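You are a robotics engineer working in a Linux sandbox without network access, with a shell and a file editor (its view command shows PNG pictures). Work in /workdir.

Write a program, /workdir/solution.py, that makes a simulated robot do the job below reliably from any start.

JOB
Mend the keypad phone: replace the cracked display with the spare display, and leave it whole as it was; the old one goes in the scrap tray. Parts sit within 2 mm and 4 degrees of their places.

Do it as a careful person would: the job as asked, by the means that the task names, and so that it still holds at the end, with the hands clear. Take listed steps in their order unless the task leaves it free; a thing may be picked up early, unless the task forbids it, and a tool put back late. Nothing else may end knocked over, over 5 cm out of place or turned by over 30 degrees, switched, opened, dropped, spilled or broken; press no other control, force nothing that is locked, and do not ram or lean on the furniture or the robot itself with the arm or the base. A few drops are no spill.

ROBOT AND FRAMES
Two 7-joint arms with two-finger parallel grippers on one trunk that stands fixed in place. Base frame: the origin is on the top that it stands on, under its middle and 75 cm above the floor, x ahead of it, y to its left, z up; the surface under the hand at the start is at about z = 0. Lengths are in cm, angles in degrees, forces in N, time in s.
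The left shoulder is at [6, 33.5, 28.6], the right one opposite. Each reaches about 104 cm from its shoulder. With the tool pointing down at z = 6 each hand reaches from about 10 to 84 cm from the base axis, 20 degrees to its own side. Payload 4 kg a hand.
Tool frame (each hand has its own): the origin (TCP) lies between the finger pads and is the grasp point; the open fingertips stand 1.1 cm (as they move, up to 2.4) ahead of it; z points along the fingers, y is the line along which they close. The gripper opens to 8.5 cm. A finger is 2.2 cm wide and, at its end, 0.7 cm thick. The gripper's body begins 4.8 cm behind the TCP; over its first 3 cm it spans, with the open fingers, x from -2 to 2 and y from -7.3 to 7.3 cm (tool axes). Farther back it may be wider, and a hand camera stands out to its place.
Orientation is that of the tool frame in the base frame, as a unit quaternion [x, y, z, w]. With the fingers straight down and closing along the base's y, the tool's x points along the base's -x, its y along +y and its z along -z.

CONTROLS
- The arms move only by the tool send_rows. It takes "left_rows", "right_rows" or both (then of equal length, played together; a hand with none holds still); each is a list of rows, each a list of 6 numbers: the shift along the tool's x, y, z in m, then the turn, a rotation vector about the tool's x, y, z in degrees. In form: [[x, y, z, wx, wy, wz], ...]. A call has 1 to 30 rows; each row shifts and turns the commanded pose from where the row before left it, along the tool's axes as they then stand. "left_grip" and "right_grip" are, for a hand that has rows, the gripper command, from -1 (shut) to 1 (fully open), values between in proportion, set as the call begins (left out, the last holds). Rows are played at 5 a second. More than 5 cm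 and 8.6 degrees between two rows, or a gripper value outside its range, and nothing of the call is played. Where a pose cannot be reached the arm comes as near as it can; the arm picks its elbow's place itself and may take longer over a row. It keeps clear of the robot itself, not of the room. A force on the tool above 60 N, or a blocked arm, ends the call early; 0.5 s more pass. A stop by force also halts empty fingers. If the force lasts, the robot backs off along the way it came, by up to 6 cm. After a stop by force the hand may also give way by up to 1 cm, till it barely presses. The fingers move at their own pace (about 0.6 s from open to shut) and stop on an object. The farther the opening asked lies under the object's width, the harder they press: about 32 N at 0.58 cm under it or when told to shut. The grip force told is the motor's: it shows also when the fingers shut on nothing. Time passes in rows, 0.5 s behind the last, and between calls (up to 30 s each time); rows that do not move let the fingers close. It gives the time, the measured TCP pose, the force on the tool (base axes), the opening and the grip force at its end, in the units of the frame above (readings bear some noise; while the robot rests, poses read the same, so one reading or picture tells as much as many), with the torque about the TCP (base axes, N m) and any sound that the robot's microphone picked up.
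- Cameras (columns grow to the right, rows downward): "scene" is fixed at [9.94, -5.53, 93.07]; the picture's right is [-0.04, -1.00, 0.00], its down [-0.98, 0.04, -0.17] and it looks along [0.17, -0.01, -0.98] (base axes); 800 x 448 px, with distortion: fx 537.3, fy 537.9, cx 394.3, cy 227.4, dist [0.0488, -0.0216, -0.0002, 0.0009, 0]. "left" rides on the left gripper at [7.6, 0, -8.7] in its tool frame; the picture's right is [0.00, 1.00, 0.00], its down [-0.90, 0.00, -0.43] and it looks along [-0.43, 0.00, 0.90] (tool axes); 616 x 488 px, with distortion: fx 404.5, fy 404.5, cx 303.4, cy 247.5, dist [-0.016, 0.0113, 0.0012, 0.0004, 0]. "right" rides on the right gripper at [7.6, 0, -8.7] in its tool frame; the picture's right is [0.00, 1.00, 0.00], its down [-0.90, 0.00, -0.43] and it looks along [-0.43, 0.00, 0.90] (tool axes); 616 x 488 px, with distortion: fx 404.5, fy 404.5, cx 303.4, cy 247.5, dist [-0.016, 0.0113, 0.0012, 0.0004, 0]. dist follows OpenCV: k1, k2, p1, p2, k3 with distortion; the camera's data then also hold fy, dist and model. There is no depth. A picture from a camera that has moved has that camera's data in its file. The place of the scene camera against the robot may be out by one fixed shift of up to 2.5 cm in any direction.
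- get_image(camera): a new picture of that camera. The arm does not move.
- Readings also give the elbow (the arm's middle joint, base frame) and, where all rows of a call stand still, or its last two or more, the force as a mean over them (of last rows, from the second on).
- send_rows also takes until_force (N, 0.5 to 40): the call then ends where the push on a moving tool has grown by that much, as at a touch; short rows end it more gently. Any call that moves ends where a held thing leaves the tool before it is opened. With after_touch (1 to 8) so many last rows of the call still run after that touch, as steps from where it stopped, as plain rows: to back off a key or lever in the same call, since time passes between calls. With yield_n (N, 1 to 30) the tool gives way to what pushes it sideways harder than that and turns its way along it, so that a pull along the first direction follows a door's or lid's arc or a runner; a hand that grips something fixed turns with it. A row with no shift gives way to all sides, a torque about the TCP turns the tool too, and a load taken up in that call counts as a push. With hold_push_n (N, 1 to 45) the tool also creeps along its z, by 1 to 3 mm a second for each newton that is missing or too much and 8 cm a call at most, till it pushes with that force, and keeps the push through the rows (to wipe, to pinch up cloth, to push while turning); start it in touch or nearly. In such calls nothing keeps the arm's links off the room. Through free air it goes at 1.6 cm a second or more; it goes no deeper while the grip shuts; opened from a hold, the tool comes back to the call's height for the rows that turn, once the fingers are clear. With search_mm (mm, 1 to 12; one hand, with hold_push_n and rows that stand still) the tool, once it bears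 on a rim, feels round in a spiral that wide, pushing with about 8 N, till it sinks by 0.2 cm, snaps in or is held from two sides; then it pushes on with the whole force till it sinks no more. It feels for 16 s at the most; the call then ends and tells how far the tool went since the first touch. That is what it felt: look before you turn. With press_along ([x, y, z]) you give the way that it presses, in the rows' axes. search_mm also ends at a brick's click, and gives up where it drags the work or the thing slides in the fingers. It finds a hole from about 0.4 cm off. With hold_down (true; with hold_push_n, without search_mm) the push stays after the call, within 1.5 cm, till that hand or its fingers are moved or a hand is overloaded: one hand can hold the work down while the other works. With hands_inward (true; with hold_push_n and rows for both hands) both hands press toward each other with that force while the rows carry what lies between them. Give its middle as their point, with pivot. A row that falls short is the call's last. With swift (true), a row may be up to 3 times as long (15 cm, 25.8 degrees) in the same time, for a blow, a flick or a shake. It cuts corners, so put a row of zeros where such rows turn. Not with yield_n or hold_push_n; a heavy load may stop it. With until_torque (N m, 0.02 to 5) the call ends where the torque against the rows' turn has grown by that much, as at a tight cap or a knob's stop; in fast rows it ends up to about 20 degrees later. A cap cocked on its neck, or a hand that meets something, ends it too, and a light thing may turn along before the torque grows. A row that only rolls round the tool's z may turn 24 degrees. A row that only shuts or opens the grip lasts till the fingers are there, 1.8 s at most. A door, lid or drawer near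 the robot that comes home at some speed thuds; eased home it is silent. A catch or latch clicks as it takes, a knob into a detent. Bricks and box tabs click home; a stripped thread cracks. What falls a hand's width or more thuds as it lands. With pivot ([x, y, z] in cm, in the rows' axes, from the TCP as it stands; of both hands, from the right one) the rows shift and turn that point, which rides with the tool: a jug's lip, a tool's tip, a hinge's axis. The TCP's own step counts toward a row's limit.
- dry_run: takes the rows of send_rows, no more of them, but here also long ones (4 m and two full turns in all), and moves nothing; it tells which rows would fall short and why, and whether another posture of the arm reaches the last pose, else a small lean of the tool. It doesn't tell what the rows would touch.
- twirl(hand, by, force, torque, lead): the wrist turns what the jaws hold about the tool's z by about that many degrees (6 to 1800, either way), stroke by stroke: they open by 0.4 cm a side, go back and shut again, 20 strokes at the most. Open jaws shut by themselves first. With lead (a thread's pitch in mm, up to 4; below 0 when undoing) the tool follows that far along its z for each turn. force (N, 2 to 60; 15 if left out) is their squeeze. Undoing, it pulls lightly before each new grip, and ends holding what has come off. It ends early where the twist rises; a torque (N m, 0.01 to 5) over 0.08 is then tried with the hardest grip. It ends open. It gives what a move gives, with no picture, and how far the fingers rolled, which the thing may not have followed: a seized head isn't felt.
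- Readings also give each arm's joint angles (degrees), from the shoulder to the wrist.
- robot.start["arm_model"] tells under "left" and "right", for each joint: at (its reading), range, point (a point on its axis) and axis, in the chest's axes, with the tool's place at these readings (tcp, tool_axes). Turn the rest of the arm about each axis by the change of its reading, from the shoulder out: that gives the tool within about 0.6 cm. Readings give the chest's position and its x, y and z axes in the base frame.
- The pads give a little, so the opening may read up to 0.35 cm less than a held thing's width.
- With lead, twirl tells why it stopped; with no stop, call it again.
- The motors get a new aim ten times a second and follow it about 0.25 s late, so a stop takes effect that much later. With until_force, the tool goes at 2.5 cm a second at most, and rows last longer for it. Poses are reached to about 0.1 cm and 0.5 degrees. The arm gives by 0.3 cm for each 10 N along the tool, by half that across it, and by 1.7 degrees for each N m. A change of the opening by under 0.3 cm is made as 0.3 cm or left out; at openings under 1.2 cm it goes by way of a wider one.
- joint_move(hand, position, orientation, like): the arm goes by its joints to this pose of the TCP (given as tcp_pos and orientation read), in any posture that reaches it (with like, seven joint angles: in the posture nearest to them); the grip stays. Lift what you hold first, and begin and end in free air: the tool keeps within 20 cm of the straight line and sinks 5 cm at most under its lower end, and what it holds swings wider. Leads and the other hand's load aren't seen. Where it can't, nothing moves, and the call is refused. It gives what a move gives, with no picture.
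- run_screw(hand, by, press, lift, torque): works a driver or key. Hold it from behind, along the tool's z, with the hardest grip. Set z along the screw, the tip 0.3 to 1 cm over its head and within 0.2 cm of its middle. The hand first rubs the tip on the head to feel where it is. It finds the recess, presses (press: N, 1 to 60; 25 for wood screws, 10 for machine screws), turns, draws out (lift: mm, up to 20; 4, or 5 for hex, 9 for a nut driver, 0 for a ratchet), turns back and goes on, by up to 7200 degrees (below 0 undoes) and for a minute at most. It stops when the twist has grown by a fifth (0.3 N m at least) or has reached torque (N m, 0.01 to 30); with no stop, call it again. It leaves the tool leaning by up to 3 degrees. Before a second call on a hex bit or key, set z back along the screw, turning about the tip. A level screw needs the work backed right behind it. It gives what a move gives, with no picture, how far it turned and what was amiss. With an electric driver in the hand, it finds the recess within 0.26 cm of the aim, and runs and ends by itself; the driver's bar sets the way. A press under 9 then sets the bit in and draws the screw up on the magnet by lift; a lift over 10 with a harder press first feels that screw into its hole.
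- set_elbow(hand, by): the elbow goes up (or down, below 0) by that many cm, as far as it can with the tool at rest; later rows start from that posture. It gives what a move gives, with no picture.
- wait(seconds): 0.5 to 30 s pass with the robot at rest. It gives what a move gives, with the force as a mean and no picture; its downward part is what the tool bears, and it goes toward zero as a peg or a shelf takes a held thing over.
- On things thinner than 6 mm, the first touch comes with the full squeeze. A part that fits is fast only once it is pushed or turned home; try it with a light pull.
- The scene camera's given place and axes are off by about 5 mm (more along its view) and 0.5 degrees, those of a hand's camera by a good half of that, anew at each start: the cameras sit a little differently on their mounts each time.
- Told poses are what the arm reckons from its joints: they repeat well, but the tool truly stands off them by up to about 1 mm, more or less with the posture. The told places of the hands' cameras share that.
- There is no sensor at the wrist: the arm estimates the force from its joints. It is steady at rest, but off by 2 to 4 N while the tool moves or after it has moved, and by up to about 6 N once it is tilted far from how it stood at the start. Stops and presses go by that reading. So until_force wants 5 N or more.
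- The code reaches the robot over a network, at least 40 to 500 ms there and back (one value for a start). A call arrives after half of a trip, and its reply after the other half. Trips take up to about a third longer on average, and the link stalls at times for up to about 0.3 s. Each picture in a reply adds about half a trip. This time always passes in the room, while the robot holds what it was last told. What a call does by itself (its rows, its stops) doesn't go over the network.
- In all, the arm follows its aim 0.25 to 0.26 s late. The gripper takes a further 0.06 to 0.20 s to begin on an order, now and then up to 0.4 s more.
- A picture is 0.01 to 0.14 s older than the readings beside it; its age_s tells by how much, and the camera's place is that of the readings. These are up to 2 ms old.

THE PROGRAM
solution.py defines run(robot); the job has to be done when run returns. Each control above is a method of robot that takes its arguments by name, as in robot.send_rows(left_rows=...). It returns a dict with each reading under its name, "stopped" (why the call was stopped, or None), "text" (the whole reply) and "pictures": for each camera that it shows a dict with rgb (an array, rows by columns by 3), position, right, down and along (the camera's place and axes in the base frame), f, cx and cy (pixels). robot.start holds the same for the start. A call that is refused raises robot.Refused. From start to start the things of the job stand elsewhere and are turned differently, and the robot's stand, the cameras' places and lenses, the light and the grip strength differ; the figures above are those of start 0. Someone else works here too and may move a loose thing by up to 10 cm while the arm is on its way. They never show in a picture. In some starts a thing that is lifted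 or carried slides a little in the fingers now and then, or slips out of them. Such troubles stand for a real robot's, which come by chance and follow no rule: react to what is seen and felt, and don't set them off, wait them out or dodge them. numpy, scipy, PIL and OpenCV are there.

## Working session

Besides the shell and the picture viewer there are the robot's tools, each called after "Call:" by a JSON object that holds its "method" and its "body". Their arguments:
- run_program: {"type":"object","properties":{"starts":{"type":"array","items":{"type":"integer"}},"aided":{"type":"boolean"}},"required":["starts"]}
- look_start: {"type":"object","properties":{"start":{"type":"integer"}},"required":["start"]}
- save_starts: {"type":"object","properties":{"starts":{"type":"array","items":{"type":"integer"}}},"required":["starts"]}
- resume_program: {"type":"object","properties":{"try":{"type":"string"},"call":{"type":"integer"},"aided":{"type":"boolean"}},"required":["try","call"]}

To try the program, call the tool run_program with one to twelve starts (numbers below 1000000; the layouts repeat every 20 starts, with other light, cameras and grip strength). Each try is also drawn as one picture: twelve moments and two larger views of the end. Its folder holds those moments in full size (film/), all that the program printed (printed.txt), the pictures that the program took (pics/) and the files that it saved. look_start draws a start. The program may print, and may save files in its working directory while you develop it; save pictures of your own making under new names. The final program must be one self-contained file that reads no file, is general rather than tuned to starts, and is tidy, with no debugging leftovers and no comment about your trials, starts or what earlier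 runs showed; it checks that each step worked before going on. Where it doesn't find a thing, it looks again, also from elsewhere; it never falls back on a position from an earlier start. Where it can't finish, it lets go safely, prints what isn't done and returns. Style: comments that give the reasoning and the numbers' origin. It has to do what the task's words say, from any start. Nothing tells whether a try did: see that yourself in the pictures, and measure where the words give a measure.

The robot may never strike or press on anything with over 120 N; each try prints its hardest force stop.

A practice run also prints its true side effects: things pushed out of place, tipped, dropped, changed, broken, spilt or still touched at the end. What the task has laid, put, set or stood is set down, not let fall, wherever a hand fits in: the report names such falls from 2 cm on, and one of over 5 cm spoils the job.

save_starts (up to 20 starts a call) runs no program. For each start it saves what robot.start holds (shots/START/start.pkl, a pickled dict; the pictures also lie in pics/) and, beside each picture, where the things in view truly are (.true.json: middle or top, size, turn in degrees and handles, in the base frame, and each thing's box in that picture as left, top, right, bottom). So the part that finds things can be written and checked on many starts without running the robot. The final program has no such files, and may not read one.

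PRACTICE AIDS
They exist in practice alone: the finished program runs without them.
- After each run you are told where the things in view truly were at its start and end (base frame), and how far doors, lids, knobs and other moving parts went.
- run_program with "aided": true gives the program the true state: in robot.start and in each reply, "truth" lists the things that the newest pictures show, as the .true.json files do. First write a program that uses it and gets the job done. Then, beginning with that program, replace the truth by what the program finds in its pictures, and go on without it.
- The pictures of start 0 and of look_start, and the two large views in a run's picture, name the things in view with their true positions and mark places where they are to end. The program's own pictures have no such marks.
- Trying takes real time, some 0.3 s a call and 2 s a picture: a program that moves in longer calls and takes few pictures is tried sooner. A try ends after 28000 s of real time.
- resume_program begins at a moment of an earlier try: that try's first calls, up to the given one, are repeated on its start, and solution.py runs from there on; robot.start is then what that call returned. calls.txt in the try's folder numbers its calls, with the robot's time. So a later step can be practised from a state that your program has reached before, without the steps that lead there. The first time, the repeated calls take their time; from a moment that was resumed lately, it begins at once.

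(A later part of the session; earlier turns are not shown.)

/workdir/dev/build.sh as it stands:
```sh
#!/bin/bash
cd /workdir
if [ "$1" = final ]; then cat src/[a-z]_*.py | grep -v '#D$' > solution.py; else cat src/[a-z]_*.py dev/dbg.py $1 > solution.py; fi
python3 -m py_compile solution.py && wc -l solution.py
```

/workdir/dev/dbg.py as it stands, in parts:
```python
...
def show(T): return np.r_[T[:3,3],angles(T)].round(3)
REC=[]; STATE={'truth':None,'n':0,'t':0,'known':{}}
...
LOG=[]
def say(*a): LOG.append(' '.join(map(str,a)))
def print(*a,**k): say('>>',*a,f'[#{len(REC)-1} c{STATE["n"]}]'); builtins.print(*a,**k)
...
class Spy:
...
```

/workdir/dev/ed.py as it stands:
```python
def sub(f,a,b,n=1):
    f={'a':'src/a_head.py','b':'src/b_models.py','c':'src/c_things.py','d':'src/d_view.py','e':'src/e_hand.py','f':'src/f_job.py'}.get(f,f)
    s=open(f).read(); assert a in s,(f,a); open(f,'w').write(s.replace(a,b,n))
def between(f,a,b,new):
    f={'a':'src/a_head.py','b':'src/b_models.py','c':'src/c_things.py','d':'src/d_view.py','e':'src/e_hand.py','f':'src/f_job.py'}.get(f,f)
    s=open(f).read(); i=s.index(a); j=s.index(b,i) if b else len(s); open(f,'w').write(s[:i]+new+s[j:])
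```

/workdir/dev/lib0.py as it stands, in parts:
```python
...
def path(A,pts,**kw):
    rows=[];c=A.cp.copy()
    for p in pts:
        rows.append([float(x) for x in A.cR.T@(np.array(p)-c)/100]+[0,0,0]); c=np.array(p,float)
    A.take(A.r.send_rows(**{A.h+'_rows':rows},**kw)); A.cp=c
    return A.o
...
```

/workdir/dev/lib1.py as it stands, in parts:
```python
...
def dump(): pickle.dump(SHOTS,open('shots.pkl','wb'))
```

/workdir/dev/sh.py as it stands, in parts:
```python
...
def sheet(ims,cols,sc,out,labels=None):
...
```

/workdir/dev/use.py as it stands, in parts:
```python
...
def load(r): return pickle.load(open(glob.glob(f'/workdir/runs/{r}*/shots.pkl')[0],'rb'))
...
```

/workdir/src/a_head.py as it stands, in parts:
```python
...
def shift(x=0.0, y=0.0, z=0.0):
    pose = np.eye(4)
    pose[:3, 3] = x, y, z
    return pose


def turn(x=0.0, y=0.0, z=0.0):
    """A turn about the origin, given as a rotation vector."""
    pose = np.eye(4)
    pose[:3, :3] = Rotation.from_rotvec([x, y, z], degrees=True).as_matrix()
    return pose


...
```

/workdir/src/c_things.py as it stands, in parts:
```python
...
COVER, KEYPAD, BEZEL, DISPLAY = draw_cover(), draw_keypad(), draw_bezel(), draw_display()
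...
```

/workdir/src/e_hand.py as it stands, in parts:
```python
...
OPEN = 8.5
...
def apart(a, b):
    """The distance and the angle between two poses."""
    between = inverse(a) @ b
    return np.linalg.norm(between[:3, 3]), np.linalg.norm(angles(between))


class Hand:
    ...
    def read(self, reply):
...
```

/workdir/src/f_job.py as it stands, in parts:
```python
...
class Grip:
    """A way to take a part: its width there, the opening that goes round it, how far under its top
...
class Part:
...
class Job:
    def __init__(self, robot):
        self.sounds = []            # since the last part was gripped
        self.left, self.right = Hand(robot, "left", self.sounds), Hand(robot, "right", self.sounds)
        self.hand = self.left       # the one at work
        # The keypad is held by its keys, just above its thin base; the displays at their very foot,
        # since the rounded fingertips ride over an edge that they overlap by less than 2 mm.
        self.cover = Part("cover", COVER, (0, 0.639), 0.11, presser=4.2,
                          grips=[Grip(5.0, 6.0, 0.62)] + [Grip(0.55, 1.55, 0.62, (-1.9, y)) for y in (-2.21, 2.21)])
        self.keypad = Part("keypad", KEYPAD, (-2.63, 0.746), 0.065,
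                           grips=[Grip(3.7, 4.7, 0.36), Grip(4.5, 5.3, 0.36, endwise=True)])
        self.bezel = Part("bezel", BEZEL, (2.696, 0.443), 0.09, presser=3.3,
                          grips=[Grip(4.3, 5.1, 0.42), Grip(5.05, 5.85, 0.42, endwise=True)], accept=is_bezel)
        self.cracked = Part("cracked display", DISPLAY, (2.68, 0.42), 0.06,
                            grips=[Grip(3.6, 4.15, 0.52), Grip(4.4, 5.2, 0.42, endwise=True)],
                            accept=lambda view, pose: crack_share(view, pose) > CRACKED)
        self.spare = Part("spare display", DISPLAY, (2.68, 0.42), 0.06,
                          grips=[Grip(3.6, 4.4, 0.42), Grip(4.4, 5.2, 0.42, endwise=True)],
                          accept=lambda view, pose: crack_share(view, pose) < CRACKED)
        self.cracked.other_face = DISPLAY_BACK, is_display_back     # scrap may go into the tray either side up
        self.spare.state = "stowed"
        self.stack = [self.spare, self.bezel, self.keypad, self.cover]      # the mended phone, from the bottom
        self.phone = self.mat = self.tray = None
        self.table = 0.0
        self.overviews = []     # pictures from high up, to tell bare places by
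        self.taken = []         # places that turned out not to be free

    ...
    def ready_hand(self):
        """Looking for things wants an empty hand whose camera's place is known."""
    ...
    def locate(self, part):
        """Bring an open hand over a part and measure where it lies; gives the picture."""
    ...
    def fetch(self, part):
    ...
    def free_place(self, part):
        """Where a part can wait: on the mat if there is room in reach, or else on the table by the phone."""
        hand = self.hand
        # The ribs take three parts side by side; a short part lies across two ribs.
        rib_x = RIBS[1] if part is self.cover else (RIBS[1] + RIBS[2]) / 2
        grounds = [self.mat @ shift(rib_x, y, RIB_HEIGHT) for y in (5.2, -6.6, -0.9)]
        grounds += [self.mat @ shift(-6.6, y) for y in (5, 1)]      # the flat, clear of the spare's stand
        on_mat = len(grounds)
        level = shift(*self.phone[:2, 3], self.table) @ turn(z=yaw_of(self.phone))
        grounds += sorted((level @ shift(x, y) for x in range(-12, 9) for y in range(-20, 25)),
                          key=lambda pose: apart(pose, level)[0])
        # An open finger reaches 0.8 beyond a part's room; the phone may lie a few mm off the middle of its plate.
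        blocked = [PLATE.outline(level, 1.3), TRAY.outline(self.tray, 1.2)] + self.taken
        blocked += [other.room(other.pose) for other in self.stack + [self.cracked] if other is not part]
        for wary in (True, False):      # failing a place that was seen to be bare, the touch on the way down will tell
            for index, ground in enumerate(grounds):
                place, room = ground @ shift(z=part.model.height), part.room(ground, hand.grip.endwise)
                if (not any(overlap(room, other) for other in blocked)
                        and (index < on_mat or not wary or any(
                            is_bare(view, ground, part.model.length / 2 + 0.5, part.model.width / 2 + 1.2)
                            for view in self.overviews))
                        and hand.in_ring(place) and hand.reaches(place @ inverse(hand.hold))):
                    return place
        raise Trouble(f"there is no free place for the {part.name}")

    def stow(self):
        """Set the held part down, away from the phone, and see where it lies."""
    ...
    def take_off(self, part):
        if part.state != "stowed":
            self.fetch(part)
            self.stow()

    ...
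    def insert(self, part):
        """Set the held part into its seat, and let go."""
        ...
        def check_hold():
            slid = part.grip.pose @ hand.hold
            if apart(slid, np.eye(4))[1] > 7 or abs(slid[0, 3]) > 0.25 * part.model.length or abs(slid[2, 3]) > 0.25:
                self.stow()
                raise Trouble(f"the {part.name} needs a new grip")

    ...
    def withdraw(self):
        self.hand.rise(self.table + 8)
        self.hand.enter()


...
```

```bash
cd /workdir && ls runs/052_start217/pics/*.png | sed 's/.*\///' | sort -n | tr '\n' ' '; echo; sed -n 55,170p runs/052_start217/calls.txt | awk '{printf "%s:%s:%s ", $1,$2,substr($4,1,4)}'; cat dev/sh.py; python3 dev/endcheck.py 052
```

```text
000_left.png 000_right.png 000_scene.png 009_left.png 011_left.png 014_left.png 017_left.png 020_left.png 022_left.png 025_left.png 028_left.png 031_left.png 033_left.png 036_left.png 038_left.png 045_left.png 049_left.png 058_left.png 061_left.png 069_left.png 072_left.png 081_left.png 083_left.png 090_left.png 096_left.png 099_left.png 102_left.png 109_left.png 114_left.png 117_left.png 119_left.png 129_left.png 138_left.png 144_left.png 153_left.png 162_left.png 168_left.png 177_left.png 186_left.png 191_left.png 
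55:100.6:dry_ 56:102.1:send 57:102.3:get_ 58:103.6:send 59:105.4:send 60:107.4:send 61:108.5:send 62:110.2:send 63:112.0:send 64:112.2:get_ 65:114.9:send 66:115.1:get_ 67:117.7:send 68:119.8:send 69:121.6:send 70:123.4:send 71:124.3:send 72:124.6:get_ 73:125.4:dry_ 74:127.1:send 75:128.3:send 76:129.4:send 77:129.6:get_ 78:136.4:send 79:136.6:get_ 80:144.0:send 81:144.2:get_ 82:146.3:send 83:149.0:send 84:150.8:send 85:152.5:send 86:153.5:send 87:153.8:get_ 88:154.6:dry_ 89:155.9:send 90:157.1:send 91:158.2:send 92:158.5:get_ 93:165.1:send 94:165.3:get_ 95:173.2:send 96:173.4:get_ 97:177.1:send 98:178.4:send 99:180.7:send 100:182.0:send 101:183.1:send 102:184.2:send 103:187.3:send 104:187.6:get_ 105:191.3:send 106:192.6:send 107:196.1:send 108:197.5:send 109:199.0:send 110:200.1:send 111:203.3:send 112:203.5:get_ 113:205.4:send 114:207.0:send 115:208.0:send 116:209.0:send 117:209.2:get_ 118:213.0:send 119:214.3:send 120:218.1:send 121:220.3:send 122:221.7:send 123:222.6:send 124:225.7:send 125:225.9:get_ 126:229.6:send 127:230.9:send 128:234.5:send 129:235.8:send 130:237.7:send 131:238.9:send 132:242.1:send 133:242.3:get_ 134:244.3:send 135:246.0:send 136:247.1:send 137:248.0:send 138:248.2:get_ 139:251.9:send 140:253.2:send 141:256.9:send 142:258.0:send 143:259.8:send 144:260.9:send 145:264.1:send 146:264.3:get_ 147:268.1:send 148:269.4:send 149:272.9:send 150:274.2:send 151:275.8:send 152:277.1:send 153:280.2:send 154:280.4:get_ 155:282.4:send 156:284.2:send 157:285.1:send 158:286.0:send 159:286.2:get_ 160:290.1:send 161:291.4:send 162:294.6:send 163:295.9:send 164:297.0:send 165:298.2:send 166:301.0:send import sys,pickle,numpy as np
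from PIL import Image, ImageDraw
def sheet(ims,cols,sc,out,labels=None):
    ims=[Image.fromarray(np.ascontiguousarray(i)) for i in ims]
    ims=[i.resize((int(i.width*sc),int(i.height*sc)),Image.LANCZOS) for i in ims]
    w=max(i.width for i in ims);h=max(i.height for i in ims)
    W=Image.new('RGB',(w*cols,h*((len(ims)+cols-1)//cols)))
    for k,i in enumerate(ims):
        if labels: ImageDraw.Draw(i).text((3,3),str(labels[k]),fill=(255,255,0))
        W.paste(i,((k%cols)*w,(k//cols)*h))
    W.save(out)
if __name__=='__main__':
    S=pickle.load(open(sys.argv[1],'rb'))
    if len(sys.argv)==2:
        for i,s in enumerate(S): print(i,s['tag'],s['tcp'],s['w'])
    else:
        idx=eval(sys.argv[4]); crop=eval(sys.argv[5]) if len(sys.argv)>5 else (0,0,9999,9999)
        sheet([S[i]['pic']['rgb'][crop[1]:crop[3],crop[0]:crop[2]] for i in idx],int(sys.argv[2]),float(sys.argv[3]),'/tmp/a.png',[f"{i} {S[i]['tag']}" for i in idx])
start214 cover dz [ 0.2  0.3 -0.  -0. ] keypad dz [0.2 0.2 0.1 0.1] keypad dxy [ 0.1 -0.2] 0.72
start215 cover dz [ 0.2  0.5 -0.2  0.1] keypad dz [-0.  -0.1  0.1 -0. ] keypad dxy [ 0.1 -0. ] 0.77
start216 cover dz [-0.   0.4 -0.4  0. ] keypad dz [ 0.  -0.  -0.1 -0.2] keypad dxy [ 0.1 -0.1] 0.79
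/workdir/runs/052_start217 ?
start218 cover dz [ 0.1  0.  -0.1 -0.1] keypad dz [-0.1 -0.1 -0.1 -0.2] keypad dxy [ 0.3 -0.2] 0.78
start220 cover dz [ 0.2  0.6 -0.2  0.2] keypad dz [ 0.1 -0.   0.  -0.1] keypad dxy [ 0.2 -0.1] 0.81
start221 cover dz [ 0.1  0.2 -0.1  0. ] keypad dz [-0.   0.1 -0.2 -0.1] keypad dxy [0.2 0.1] 0.77
start222 cover dz [0.2 0.2 0.2 0.2] keypad dz [0.1 0.1 0.  0. ] keypad dxy [ 0.4 -0.1] 0.73
start228 cover dz [ 0.  -0.1  0.1  0. ] keypad dz [ 0.  -0.  -0.  -0.1] keypad dxy [-0.  -0.1] 0.73
start231 cover dz [-0.   0.   0.1  0.1] keypad dz [ 0.  -0.1  0.  -0. ] keypad dxy [ 0.1 -0.1] 0.73
start233 cover dz [ 0.1  0.3 -0.4 -0.2] keypad dz [0.  0.1 0.3 0.3] keypad dxy [-0.6 -0.1] 0.72
start239 cover dz [ 0.1  0.2 -0.   0. ] keypad dz [0.1 0.1 0.1 0. ] keypad dxy [ 0.1 -0.2] 0.77
```

View /workdir/runs/052_start217/film.png

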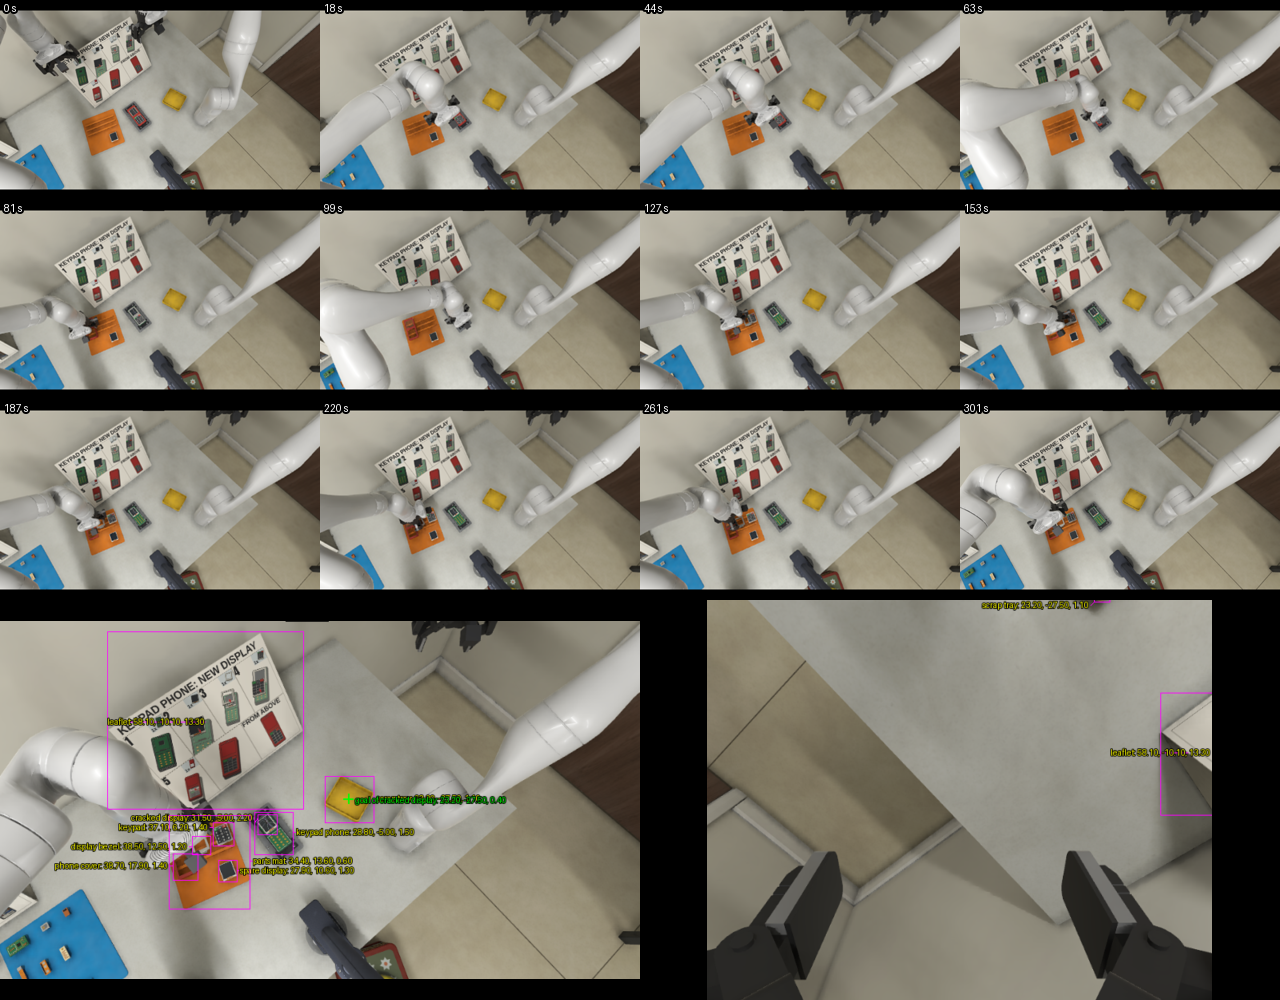

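```bash
cd /workdir && cat > /tmp/s.py <<'E'
import sys; sys.path.insert(0,'dev')
from sh import sheet
import cv2,json
ks=sys.argv[2:]
ims=[cv2.imread(f'runs/{sys.argv[1]}/pics/{int(k):03d}_left.png')[:,:,::-1] for k in ks]
sheet(ims,3,0.8,'/tmp/a.png',ks)
for k in ks: print(k,json.load(open(f'runs/{sys.argv[1]}/pics/{int(k):03d}_left.json'))['position'])
E
python3 /tmp/s.py 052_start217 81 83 90 96 99 102 109 114 117
```

```text
81 [29.06, 8.32, 15.07]
83 [24.0, -4.93, 15.06]
90 [24.0, -5.07, 14.26]
96 [30.43, 11.72, 19.01]
99 [30.52, 8.58, 18.96]
102 [29.48, 10.66, 14.96]
109 [29.29, 12.74, 14.18]
114 [30.51, 11.71, 19.06]
117 [30.42, 12.56, 19.01]
```

View /tmp/a.png

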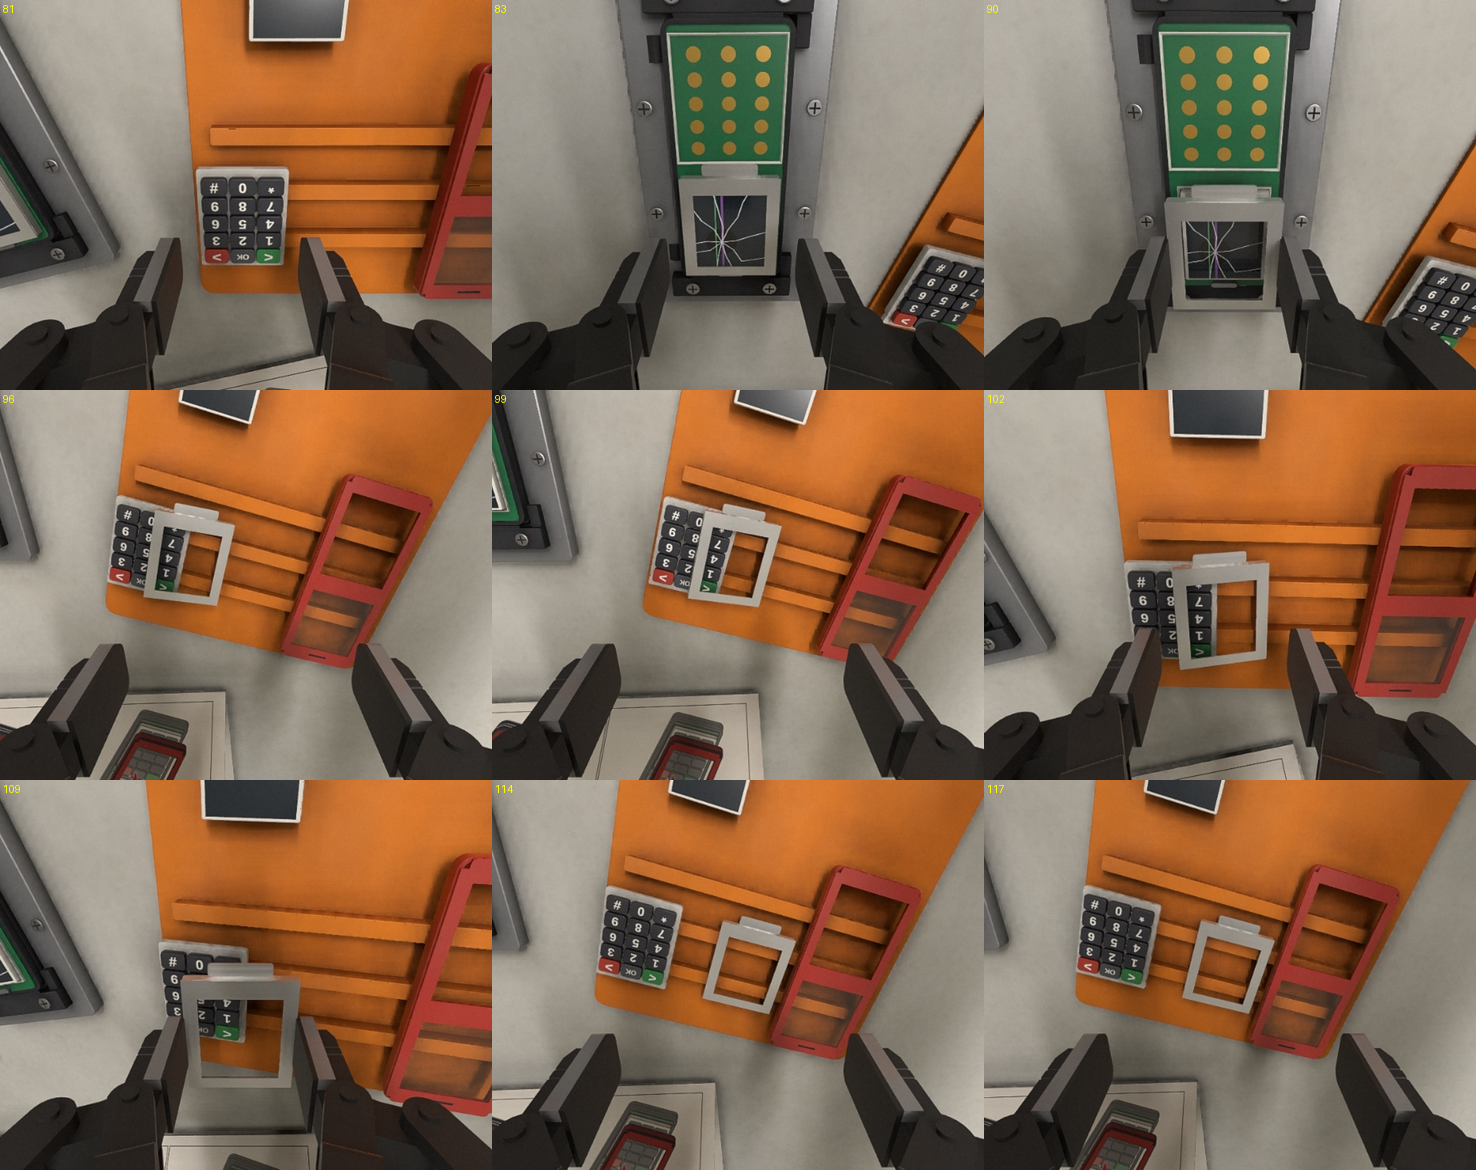

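```bash
cd /workdir && python3 /tmp/s.py 052_start217 119 129 138 144 153 162 168 177 191
```

```text
119 [30.87, 14.58, 15.03]
129 [30.89, 14.68, 14.99]
138 [31.13, 14.43, 15.04]
144 [31.09, 14.38, 14.97]
153 [31.1, 14.37, 14.99]
162 [31.34, 14.4, 14.93]
168 [31.42, 14.3, 14.93]
177 [31.39, 14.27, 14.88]
191 [31.29, 14.22, 14.96]
```

View /tmp/a.png

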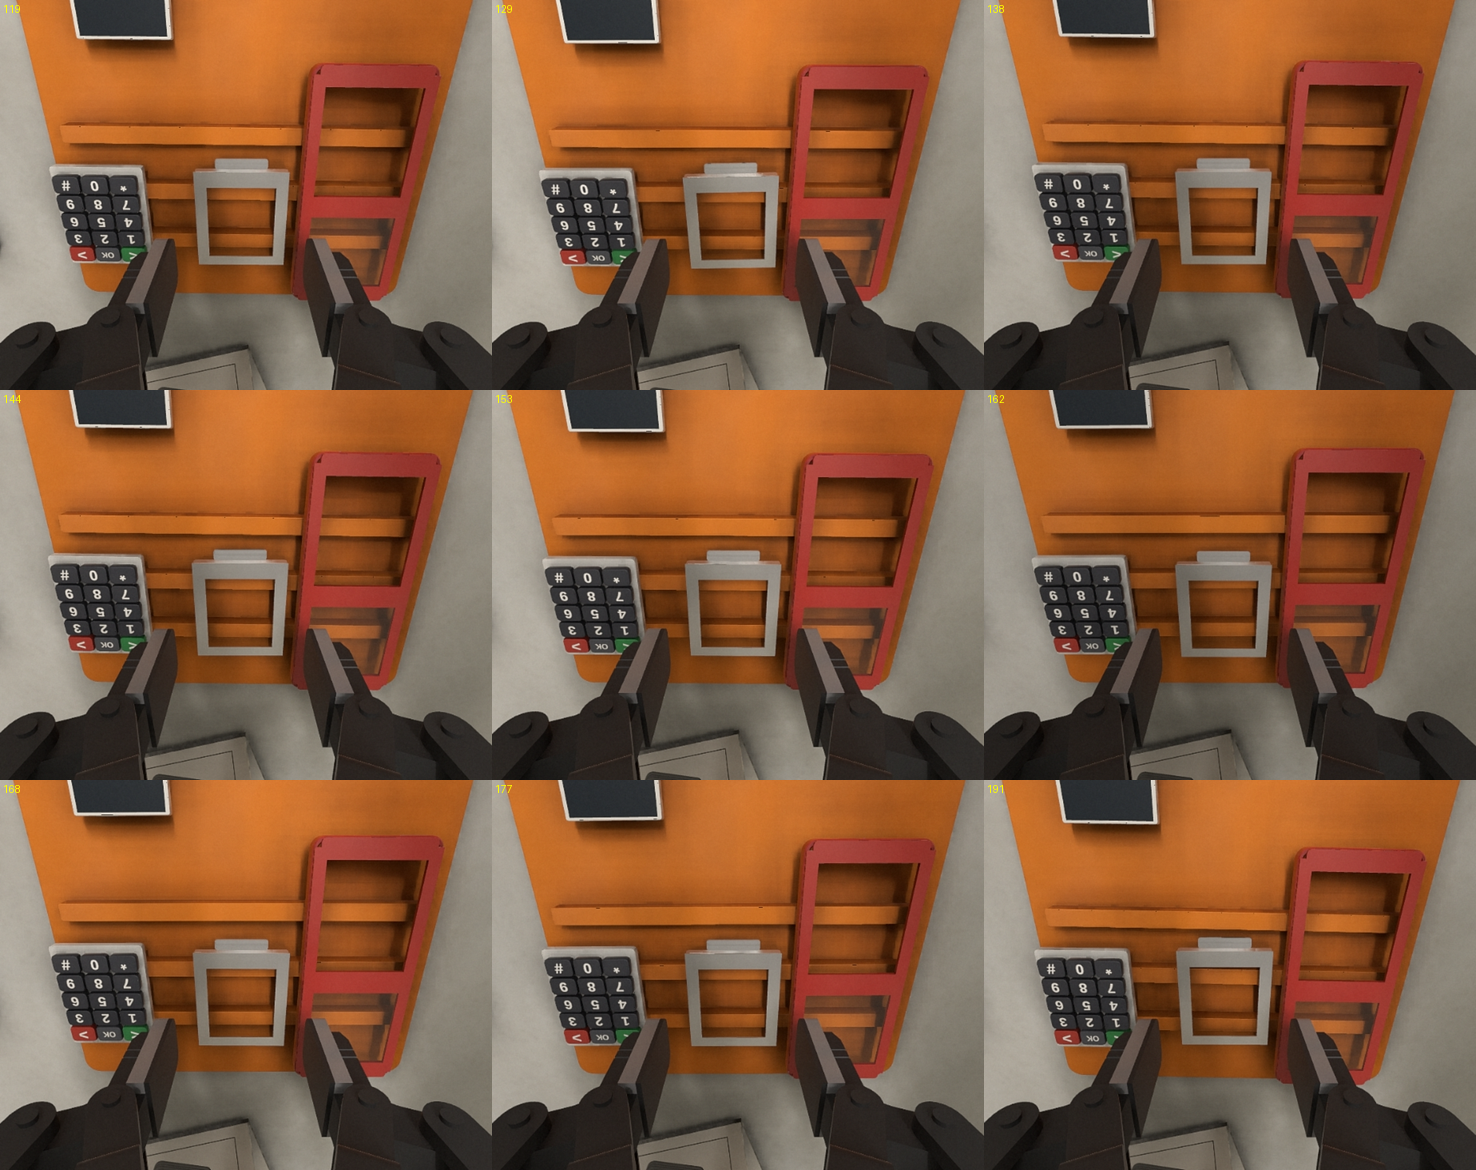

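```bash
cd /workdir && cat dev/resume.py; cat dev/dbg.py; ls /tmp/*.py | tr '\n' ' '; cat /tmp/xshift.py | head -60
```

```text
def resumed(robot):
    robot.start['pictures']=dict(robot.start.get('pictures') or {},**robot.get_image(camera='left')['pictures'])
    robot=Spy(robot); job=Job(robot); h=job.hand
    job.ready_hand()
    return job,h
def finish():
    open('log.txt','w').write('\n'.join(LOG)+'\n')
    for r in REC: r['free']=np.packbits(r['free'])
    pickle.dump(REC,open('rec.pkl','wb'))

# ---- development wrapper
import pickle, traceback
np.set_printoptions(precision=3,suppress=True,linewidth=220)
def show(T): return np.r_[T[:3,3],angles(T)].round(3)
REC=[]; STATE={'truth':None,'n':0,'t':0,'known':{}}
NAMES={'cover':'phone cover','bezel':'display bezel'}
import builtins
LOG=[]
def say(*a): LOG.append(' '.join(map(str,a)))
def print(*a,**k): say('>>',*a,f'[#{len(REC)-1} c{STATE["n"]}]'); builtins.print(*a,**k)
def note(*a,view=None,hand=None,model=None,fits=None,truth=None):
    if hand is not None:
        REC.append(dict(pic=view.picture,camera=view.camera.copy(),tool=hand.tool.copy(),w=hand.width,free=view.free>0,truth=STATE['truth'],finds=[],call=STATE['n'])); return
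    if fits is not None:
        if REC: REC[-1]['finds'].append((next((k for k in('COVER','KEYPAD','BEZEL','DISPLAY','MAT','TRAY') if globals()[k].length==model.length),'PHONE'),[(f.pose,f.match,f.sight) for f in fits[:3]]))
        a=(f'    #{len(REC)-1} c{STATE["n"]}',REC[-1]['finds'][-1][0],*a[1:])
    if truth and STATE['truth']:
        a+=tuple(f"TRUE {x['centre']} {x['yaw']+90:.0f} t{x['tilt']}" for x in STATE['truth'] if x['name']==NAMES.get(truth,truth))
    if a and a[0]=='STEP': a+=(f"[call {STATE['n']} t {STATE['t']}]",)
    say(*a)
class Spy:
    def __init__(s,r): s.r=r; s.start=r.start; s.Refused=r.Refused
    def __getattr__(s,k):
        f=getattr(s.r,k)
        def call(**kw):
            o=f(**kw); STATE['n']+=1; STATE['t']=o.get('t',STATE['t'])
            for l in o.get('text','').splitlines():
                if l.startswith('heard'): say('    <',l,'>')
            t=o.get('truth')
            if t is not None and k=='get_image':
                STATE['truth']=t=t['things'] if isinstance(t,dict) else t
                for x in t:
                    if x['name'] in('parts mat','scrap tray','leaflet') and x['centre'][1]<35:
                        p=STATE['known'].get(x['name'])
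                        if p and np.hypot(p[0]-x['centre'][0],p[1]-x['centre'][1])>.3: print('  !! MOVED',x['name'],p,x['centre'],x['yaw'])
                        STATE['known'][x['name']]=x['centre']
            return o
        return call
_run=run
def run(robot):
    try: _run(Spy(robot))
    except Exception: traceback.print_exc(file=__import__('sys').stdout)
    for r in REC: r['free']=np.packbits(r['free'])
    pickle.dump(REC,open('rec.pkl','wb'))
    open('log.txt','w').write('\n'.join(LOG)+'\n')
    print('END calls',STATE['n'],'pictures',len(REC),'t',STATE['t'])
/tmp/e.py /tmp/e1.py /tmp/e2.py /tmp/e3.py /tmp/e4.py /tmp/e5.py /tmp/kp.py /tmp/kst.py /tmp/o1.py /tmp/p.py /tmp/q.py /tmp/s.py /tmp/t1.py /tmp/t10.py /tmp/t11.py /tmp/t2.py /tmp/t3.py /tmp/t4.py /tmp/t5.py /tmp/t6.py /tmp/t7.py /tmp/t8.py /tmp/t9.py /tmp/x.py /tmp/x109.py /tmp/x109b.py /tmp/xbez.py /tmp/xmove.py /tmp/xmove2.py /tmp/xpost.py /tmp/xshift.py 
# ---- experiment: the robot itself lays each waiting part elsewhere on the table, then forgets that it did
_pi=Job.put_in
def _put_in(job,part):
    if part.state=='stowed' and not hasattr(part,'xx'):
        part.xx=1
        rng=np.random.default_rng(int(abs(part.pose[0,3])*1000))
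        _fp=job.free_place; old=part.pose.copy()
        def fp(p):
            hand=job.hand
            level = shift(*job.phone[:2, 3], job.table) @ turn(z=yaw_of(job.phone))
            blocked = [PLATE.outline(level, 0.8), TRAY.outline(job.tray, 1.2), MAT.outline(job.mat,0.2)] + job.taken
            blocked += [o.room(o.pose) for o in job.stack + [job.cracked] if o is not p]
            for k in range(3000):
                a=rng.uniform(0,2*np.pi); r=rng.uniform(3,10+k/200)
                g=shift(old[0,3]+r*np.cos(a),old[1,3]+r*np.sin(a),job.table)@turn(z=np.clip(yaw_of(old)+rng.uniform(-35,35),-45,45))
                place=g@shift(z=p.model.height)
                if 12<g[0,3]<40-p.model.length/2 and not any(overlap(p.room(g),o) for o in blocked) and hand.in_ring(place) and hand.reaches(place@inverse(hand.hold)): return place
            return _fp(p)
        job.free_place=fp
        try:
            job.fetch(part); job.stow()
            print('XX',part.name,show(old).round(0)[[0,1,2,5]],'->',show(part.pose).round(0)[[0,1,2,5]]); part.pose=old
        finally: job.free_place=_fp
    _pi(job,part)
Job.put_in=_put_in
```

```bash
cd /workdir && cat > /tmp/x217.py <<'E'
exec(open('/workdir/dev/resume.py').read()) if 0 else None
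def resumed(robot):
    robot.start['pictures']=dict(robot.start.get('pictures') or {},**robot.get_image(camera='left')['pictures'])
    robot.start['pictures'].update(robot.get_image(camera='right')['pictures'])
    robot=Spy(robot); job=Job(robot); h=job.hand
    job.ready_hand()
    return job,h
def finish():
    open('log.txt','w').write('\n'.join(LOG)+'\n')
    for r in REC: r['free']=np.packbits(r['free'])
    pickle.dump(REC,open('rec.pkl','wb'))
def run(robot):
    try:
        job,h=resumed(robot)
        job.phone=shift(28.8,-5,1.95); job.mat=shift(33.7,13.9,.3)@turn(z=-16); job.tray=shift(23.2,-27.5,2.2)@turn(z=21)
        job.cover.pose=shift(38.3,18.2,1.85)@turn(z=-16); job.keypad.pose=shift(36.4,6.4,1.75)@turn(z=-16); job.bezel.pose=shift(38,12.6,1.5)@turn(z=-16)
        job.spare.pose=shift(27.2,11,1.5)@turn(z=-16); job.cracked.pose=job.phone@job.cracked.seat
        for p in job.stack+[job.cracked]: p.sure=True; p.heights=np.zeros(4)
        job.cover.state=job.keypad.state='stowed'; job.bezel.state='astray'
        job.locate(job.cover); job.locate(job.keypad)
        for k in range(4):
            try: job.take_off(job.bezel); print('OK'); break
            except Trouble as t: print(t)
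    except Exception: traceback.print_exc(file=__import__('sys').stdout)
    finish()
E
dev/build.sh /tmp/x217.py
```

```text
1373 solution.py
```

Call:
{"method": "resume_program", "body": {"try": "052_start217", "call": 92}}

```text
start 217: the program ran to its end; ended at 223 s after 39 calls; force stops 0; side effects: kp bezel is still touched; kp mat is still touched; picture: runs/053_start217/film.png
truly, at the start (base frame, cm): spare display middle [27.2, 11.0, 1.3], turned -106.0 degrees; keypad middle [26.2, -5.0, 2.3], turned -90.0 degrees; display bezel middle [31.3, -5.0, 2.2], turned -90.0 degrees; phone cover middle [28.8, -5.0, 2.2], turned -90.0 degrees; cracked display middle [31.5, -5.0, 2.2], turned -90.0 degrees; scrap top [23.2, -27.5, 0.4], turned -69.0 degrees; leaflet middle [58.1, -10.1, 13.3], turned -87.0 degrees; parts mat middle [33.7, 13.9, 0.6], turned -106.0 degrees; scrap tray middle [23.2, -27.5, 1.1], turned -69.0 degrees; keypad phone middle [28.8, -5.0, 1.5], turned -90.0 degrees
truly, at the end (base frame, cm): spare display middle [27.5, 10.9, 1.3], turned -105.0 degrees; keypad middle [36.5, 6.3, 1.4], turned -105.0 degrees; display bezel middle [37.9, 12.6, 1.7], turned -105.0 degrees; phone cover middle [38.4, 17.9, 1.4], turned -105.0 degrees; cracked display middle [31.5, -5.0, 2.2], turned -90.0 degrees; scrap top [23.2, -27.5, 0.4], turned -69.0 degrees; parts mat middle [33.9, 13.8, 0.6], turned -105.0 degrees; keypad phone middle [28.8, -5.0, 1.5], turned -90.0 degrees; leaflet middle [58.1, -10.1, 13.3], turned -87.0 degrees; shield can middle [44.5, 47.2, 1.2], turned -90.0 degrees; parts mat middle [35.3, 53.0, 0.6], turned -90.0 degrees; scrap tray middle [23.2, -27.5, 1.1], turned -69.0 degrees
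the fingers closed badly on the bezel
the fingers closed badly on the bezel
a finger landed on something beside the bezel
the fingers closed badly on the bezel
```

```bash
cd /workdir && grep -E "at grip|gripped|>>|located" runs/053_start217/log.txt
```

```text
  located cover [ 38.332  17.955   1.802  -0.162  -0.434 -15.637]
  located keypad [ 36.293   6.32    1.801  -0.071  -0.471 -15.96 ]
  located bezel [ 38.15   12.612   1.422   0.216  -0.698 -15.402]
  at grip 1 0 0.12 [-0.035 -0.021  0.142  0.182  0.139 -0.034] False [0.8 1.2 1.6]
  gripped 4.24 0.4 [0.7 1.9 1.7]
>> the fingers closed badly on the bezel [#4 c16]
  located bezel [ 38.383  12.548   1.417  -0.17   -0.671 -13.717]
  at grip 1 0 0.8 [-0.006  0.066  0.708  0.161 -0.019  0.18 ] True [-1.8  1.3  1.8]
  gripped 4.36 0.6 [-1.2  0.3  4.4]
>> the fingers closed badly on the bezel [#5 c24]
  located bezel [ 38.199  12.494   1.43    0.187  -0.723 -15.178]
  at grip 0 0 0.12 [-0.056 -0.051 -0.668 -0.326  0.159 -0.358] True [-0.5  0.   1.6]
>> a finger landed on something beside the bezel [#6 c29]
  located bezel [ 38.218  12.497   1.407   0.084  -0.572 -15.245]
  at grip 1 0 0.8 [ 0.023 -0.019  0.687  0.139 -0.182  0.121] False [ 0.  -0.7  2.6]
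  gripped 4.2 2.6 [-1.7  0.5  6.5]
>> the fingers closed badly on the bezel [#7 c37]
```

```bash
cd /workdir && cat > /tmp/e.py <<'E'
exec(open('dev/ed.py').read())
sub('f','''        self.bezel = Part("bezel", BEZEL, (2.696, 0.443), 0.09, presser=3.3,
                          grips=[Grip(4.3, 5.1, 0.42), Grip(5.05, 5.85, 0.42, endwise=True)], accept=is_bezel)
''','''        self.bezel = Part("bezel", BEZEL, (2.696, 0.443), 0.09, presser=3.3, accept=is_bezel,
                          grips=[Grip(4.3, 5.1, 0.42)] + [Grip(0.58, 1.58, 0.42, (0.1, y)) for y in (-1.88, 1.88)]
                          + [Grip(0.54, 1.54, 0.42, (2.25, 0), endwise=True)])
''')
sub('f','''        # since the rounded fingertips ride over an edge that they overlap by less than 2 mm.
''','''        # since the rounded fingertips ride over an edge that they overlap by less than 2 mm.  Where a side
        # is blocked, the two frames are taken by one bar: end to end, the bezel would tip over its tongue.
''')
sub('f','''            if apart(slid, np.eye(4))[1] > 7 or abs(slid[0, 3]) > 0.25 * part.model.length or abs(slid[2, 3]) > 0.25:
''','''            if (hand.grip is not part.grip or apart(slid, np.eye(4))[1] > 7
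                    or abs(slid[0, 3]) > 0.25 * part.model.length or abs(slid[2, 3]) > 0.25):
''')
E
python3 /tmp/e.py && python3 - <<'E'
s=open('/tmp/x217.py').read()
s=s.replace("""        for k in range(4):
            try: job.take_off(job.bezel); print('OK'); break
            except Trouble as t: print(t)
""","""        for k in range(4):
            try: job.take_off(job.bezel); print('OK'); break
            except Trouble as t: print(t)
        b=job.bezel; pg=job.plan_grip
        for gi,deep in [(1,.12),(2,.12),(3,.12),(3,.8),(1,.8)]:
            job.plan_grip=lambda part:(b.grips[gi],0,deep)
            try: job.fetch(b); job.stow(); print('grip',gi,deep,'ok',show(b.pose))
            except Trouble as t: print('grip',gi,deep,t)
        job.withdraw()
""")
open('/tmp/x217b.py','w').write(s)
E
dev/build.sh /tmp/x217b.py
```

```text
1382 solution.py
```

Call:
{"method": "resume_program", "body": {"try": "052_start217", "call": 92}}

```text
start 217: the program ran to its end; ended at 295 s after 105 calls; force stops 0; side effects: none; picture: runs/054_start217/film.png
truly, at the start (base frame, cm): spare display middle [27.2, 11.0, 1.3], turned -106.0 degrees; keypad middle [26.2, -5.0, 2.3], turned -90.0 degrees; display bezel middle [31.3, -5.0, 2.2], turned -90.0 degrees; phone cover middle [28.8, -5.0, 2.2], turned -90.0 degrees; cracked display middle [31.5, -5.0, 2.2], turned -90.0 degrees; scrap top [23.2, -27.5, 0.4], turned -69.0 degrees; leaflet middle [58.1, -10.1, 13.3], turned -87.0 degrees; parts mat middle [33.7, 13.9, 0.6], turned -106.0 degrees; scrap tray middle [23.2, -27.5, 1.1], turned -69.0 degrees; keypad phone middle [28.8, -5.0, 1.5], turned -90.0 degrees
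truly, at the end (base frame, cm): spare display middle [27.1, 10.7, 1.3], turned -103.0 degrees; keypad middle [36.3, 6.3, 1.4], turned -106.0 degrees; display bezel middle [27.3, 16.7, 0.5], turned -106.0 degrees; phone cover middle [38.3, 18.0, 1.4], turned -106.0 degrees; cracked display middle [31.5, -5.0, 2.2], turned -90.0 degrees; scrap top [23.2, -27.5, 0.4], turned -69.0 degrees; parts mat middle [33.7, 13.8, 0.6], turned -106.0 degrees; keypad phone middle [28.8, -5.0, 1.5], turned -90.0 degrees; leaflet middle [58.1, -10.1, 13.3], turned -87.0 degrees; scrap tray middle [23.2, -27.5, 1.1], turned -69.0 degrees
OK
grip 1 0.12 ok [ 28.68   20.57    0.684  -0.109  -0.694 -15.681]
grip 2 0.12 ok [ 28.788  20.524   0.694  -0.096  -0.662 -16.005]
grip 3 0.12 a finger landed on something beside the bezel
grip 3 0.8 a finger landed on something beside the bezel
grip 1 0.8 ok [ 27.649  16.628   0.682   0.114  -0.593 -16.245]
```

```bash
cd /workdir && grep -E "at grip|gripped|>>|located|hold|lowered|stopped" runs/054_start217/log.txt | cut -c1-160
```

```text
  located cover [ 38.328  17.939   1.776  -0.151  -0.531 -15.633]
  located keypad [ 36.298   6.303   1.779  -0.005  -0.488 -15.909]
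  located bezel [ 38.14   12.609   1.41   -0.37   -0.367 -15.418]
  at grip 1 0 0.12 [ 0.004 -0.012 -0.04  -0.098  0.129 -0.018] True [-0.8  0.6  1.5]
  gripped 0.52 35.2 [-0.2  0.5  0. ]
  hold [-0.044  0.024  0.047  0.102  0.238  0.047] 0.52 
  hold [-0.064  0.025  0.067 -0.32   0.481  0.086] 0.52 
  lowered True [-0.053  0.053 -0.066 -0.23  -0.136  0.013] [-0.7  0.7  1. ]
  located bezel [ 28.788  20.55    0.675  -0.005  -0.824 -16.12 ]
>> OK [#7 c29]
  located bezel [ 28.839  20.537   0.681  -0.177  -0.901 -16.125]
  at grip 1 0 0.12 [ 0.008 -0.017 -0.039  0.227 -0.032  0.085] True [-0.4  1.9  1.6]
  gripped 0.52 34.4 [-0.5  1.6  1.3]
  hold [-0.022  0.02   0.047  0.344 -0.474 -0.07 ] 0.52 
  hold [-0.025  0.019  0.053  0.349 -0.445 -0.075] 0.52 
  lowered True [ 0.11   0.018 -0.022 -0.301 -0.105 -0.184] [ 0.2 -0.1  2.6]
  located bezel [ 28.68   20.57    0.684  -0.109  -0.694 -15.681]
>> grip 1 0.12 ok [ 28.68   20.57    0.684  -0.109  -0.694 -15.681] [#11 c49]
  located bezel [ 28.701  20.545   0.692  -0.024  -0.64  -15.661]
  at grip 2 0 0.12 [ 0.025 -0.005 -0.028  0.098 -0.129  0.21 ] True [0.4 0.4 2. ]
  gripped 0.52 35.5 [-0.4 -0.1  0.4]
  hold [-0.162 -0.025  0.073 -0.082  0.102 -0.04 ] 0.52 
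  hold [-0.16  -0.024  0.074 -0.302  0.038 -0.038] 0.52 
  lowered True [-0.008 -0.003 -0.034 -0.152  0.102 -0.22 ] [-0.1 -0.1  0.9]
  located bezel [ 28.788  20.524   0.694  -0.096  -0.662 -16.005]
>> grip 2 0.12 ok [ 28.788  20.524   0.694  -0.096  -0.662 -16.005] [#15 c69]
  located bezel [ 28.801  20.534   0.679   0.206  -0.615 -15.97 ]
  at grip 3 0 0.12 [-0.027 -0.04  -0.331  0.091  0.069  0.292] True [-1.1  1.4  2.1]
>> grip 3 0.12 a finger landed on something beside the bezel [#16 c75]
  located bezel [ 28.792  20.538   0.687   0.178  -0.64  -16.105]
  at grip 3 0 0.8 [-0.038 -0.037 -0.313  0.207 -0.275 -0.256] True [-1.3  1.3  1.8]
>> grip 3 0.8 a finger landed on something beside the bezel [#17 c81]
  located bezel [ 28.802  20.571   0.694  -0.587  -0.755 -15.772]
  at grip 1 0 0.8 [ 0.073 -0.025 -0.046  0.145  0.211 -0.034] True [-1.1  0.1  1.4]
  gripped 0.52 34.7 [-0.1  0.8  0.7]
  hold [ 0.046  0.024  0.037  0.338 -0.596 -0.025] 0.52 
  hold [ 0.043  0.024  0.041  0.411 -0.57  -0.014] 0.52 
  lowered True [ 0.015 -0.038 -0.038 -0.153 -0.374  0.226] [-0.3  1.7  0.9]
  located bezel [ 27.649  16.628   0.682   0.114  -0.593 -16.245]
>> grip 1 0.8 ok [ 27.649  16.628   0.682   0.114  -0.593 -16.245] [#21 c101]
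```

View /workdir/runs/054_start217/film.png

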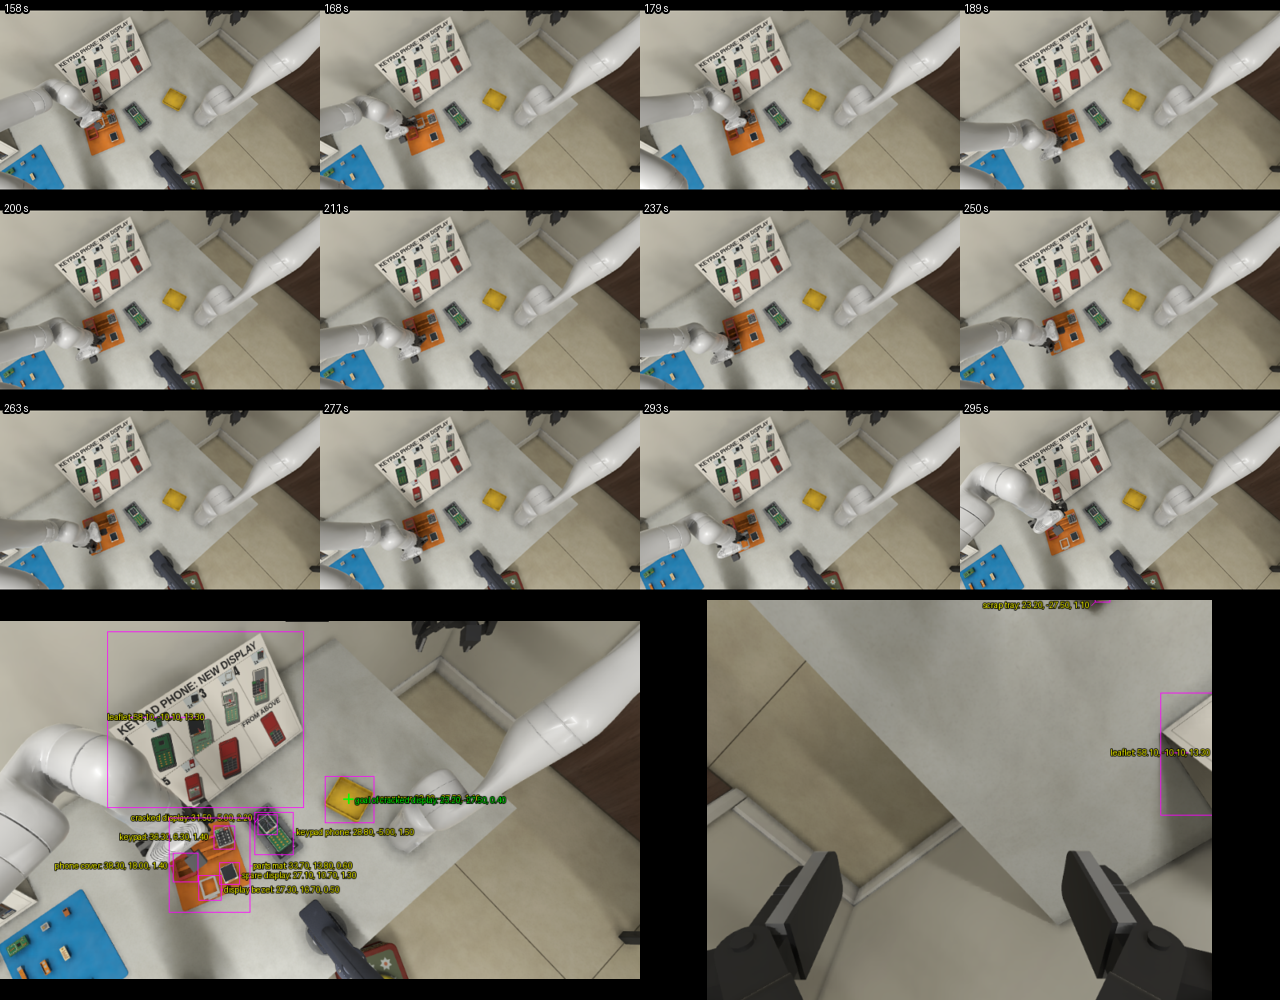

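```bash
cd /workdir && cat > /tmp/e.py <<'E'
exec(open('dev/ed.py').read())
sub('f','for y in (5, 1)]      # the flat','for y in (5, 1.6)]    # the flat')
E
python3 /tmp/e.py; cat > /tmp/xdrop.py <<'E'
# ---- experiment: let the load fall at random points of level carries
_send=Hand.send
XD={'n':0,'rng':None}
def _xsend(h,rows,**o):
    if XD['rng'] is None: XD['rng']=np.random.default_rng(int(abs(h.robot.start['pictures']['scene']['position'][0])*1e4))
    rng=XD['rng']; R=np.array(rows)
    if h.load and not o and np.linalg.norm(R[:,:2].sum(0))>0.04 and XD['n']<6 and rng.random()<0.45:
        XD['n']+=1
        # finer rows, so that the drop can be anywhere on the way
        fine=[list(r/2) for r in R for _ in range(2)]
        k=int(rng.integers(0,len(fine)))
        if k: _send(h,fine[:k])
        part=h.load
        try: _send(h,fine[k:k+2],**{h.side+'_grip':2*min(h.width+0.9,8.5)/OPEN-1})
        finally:
            h.aim=h.tool; say('XX dropped',part.name,show(part.pose))
        return
    _send(h,rows,**o)
Hand.send=_xsend
E
dev/build.sh /tmp/xdrop.py
```

```text
1370 solution.py
```

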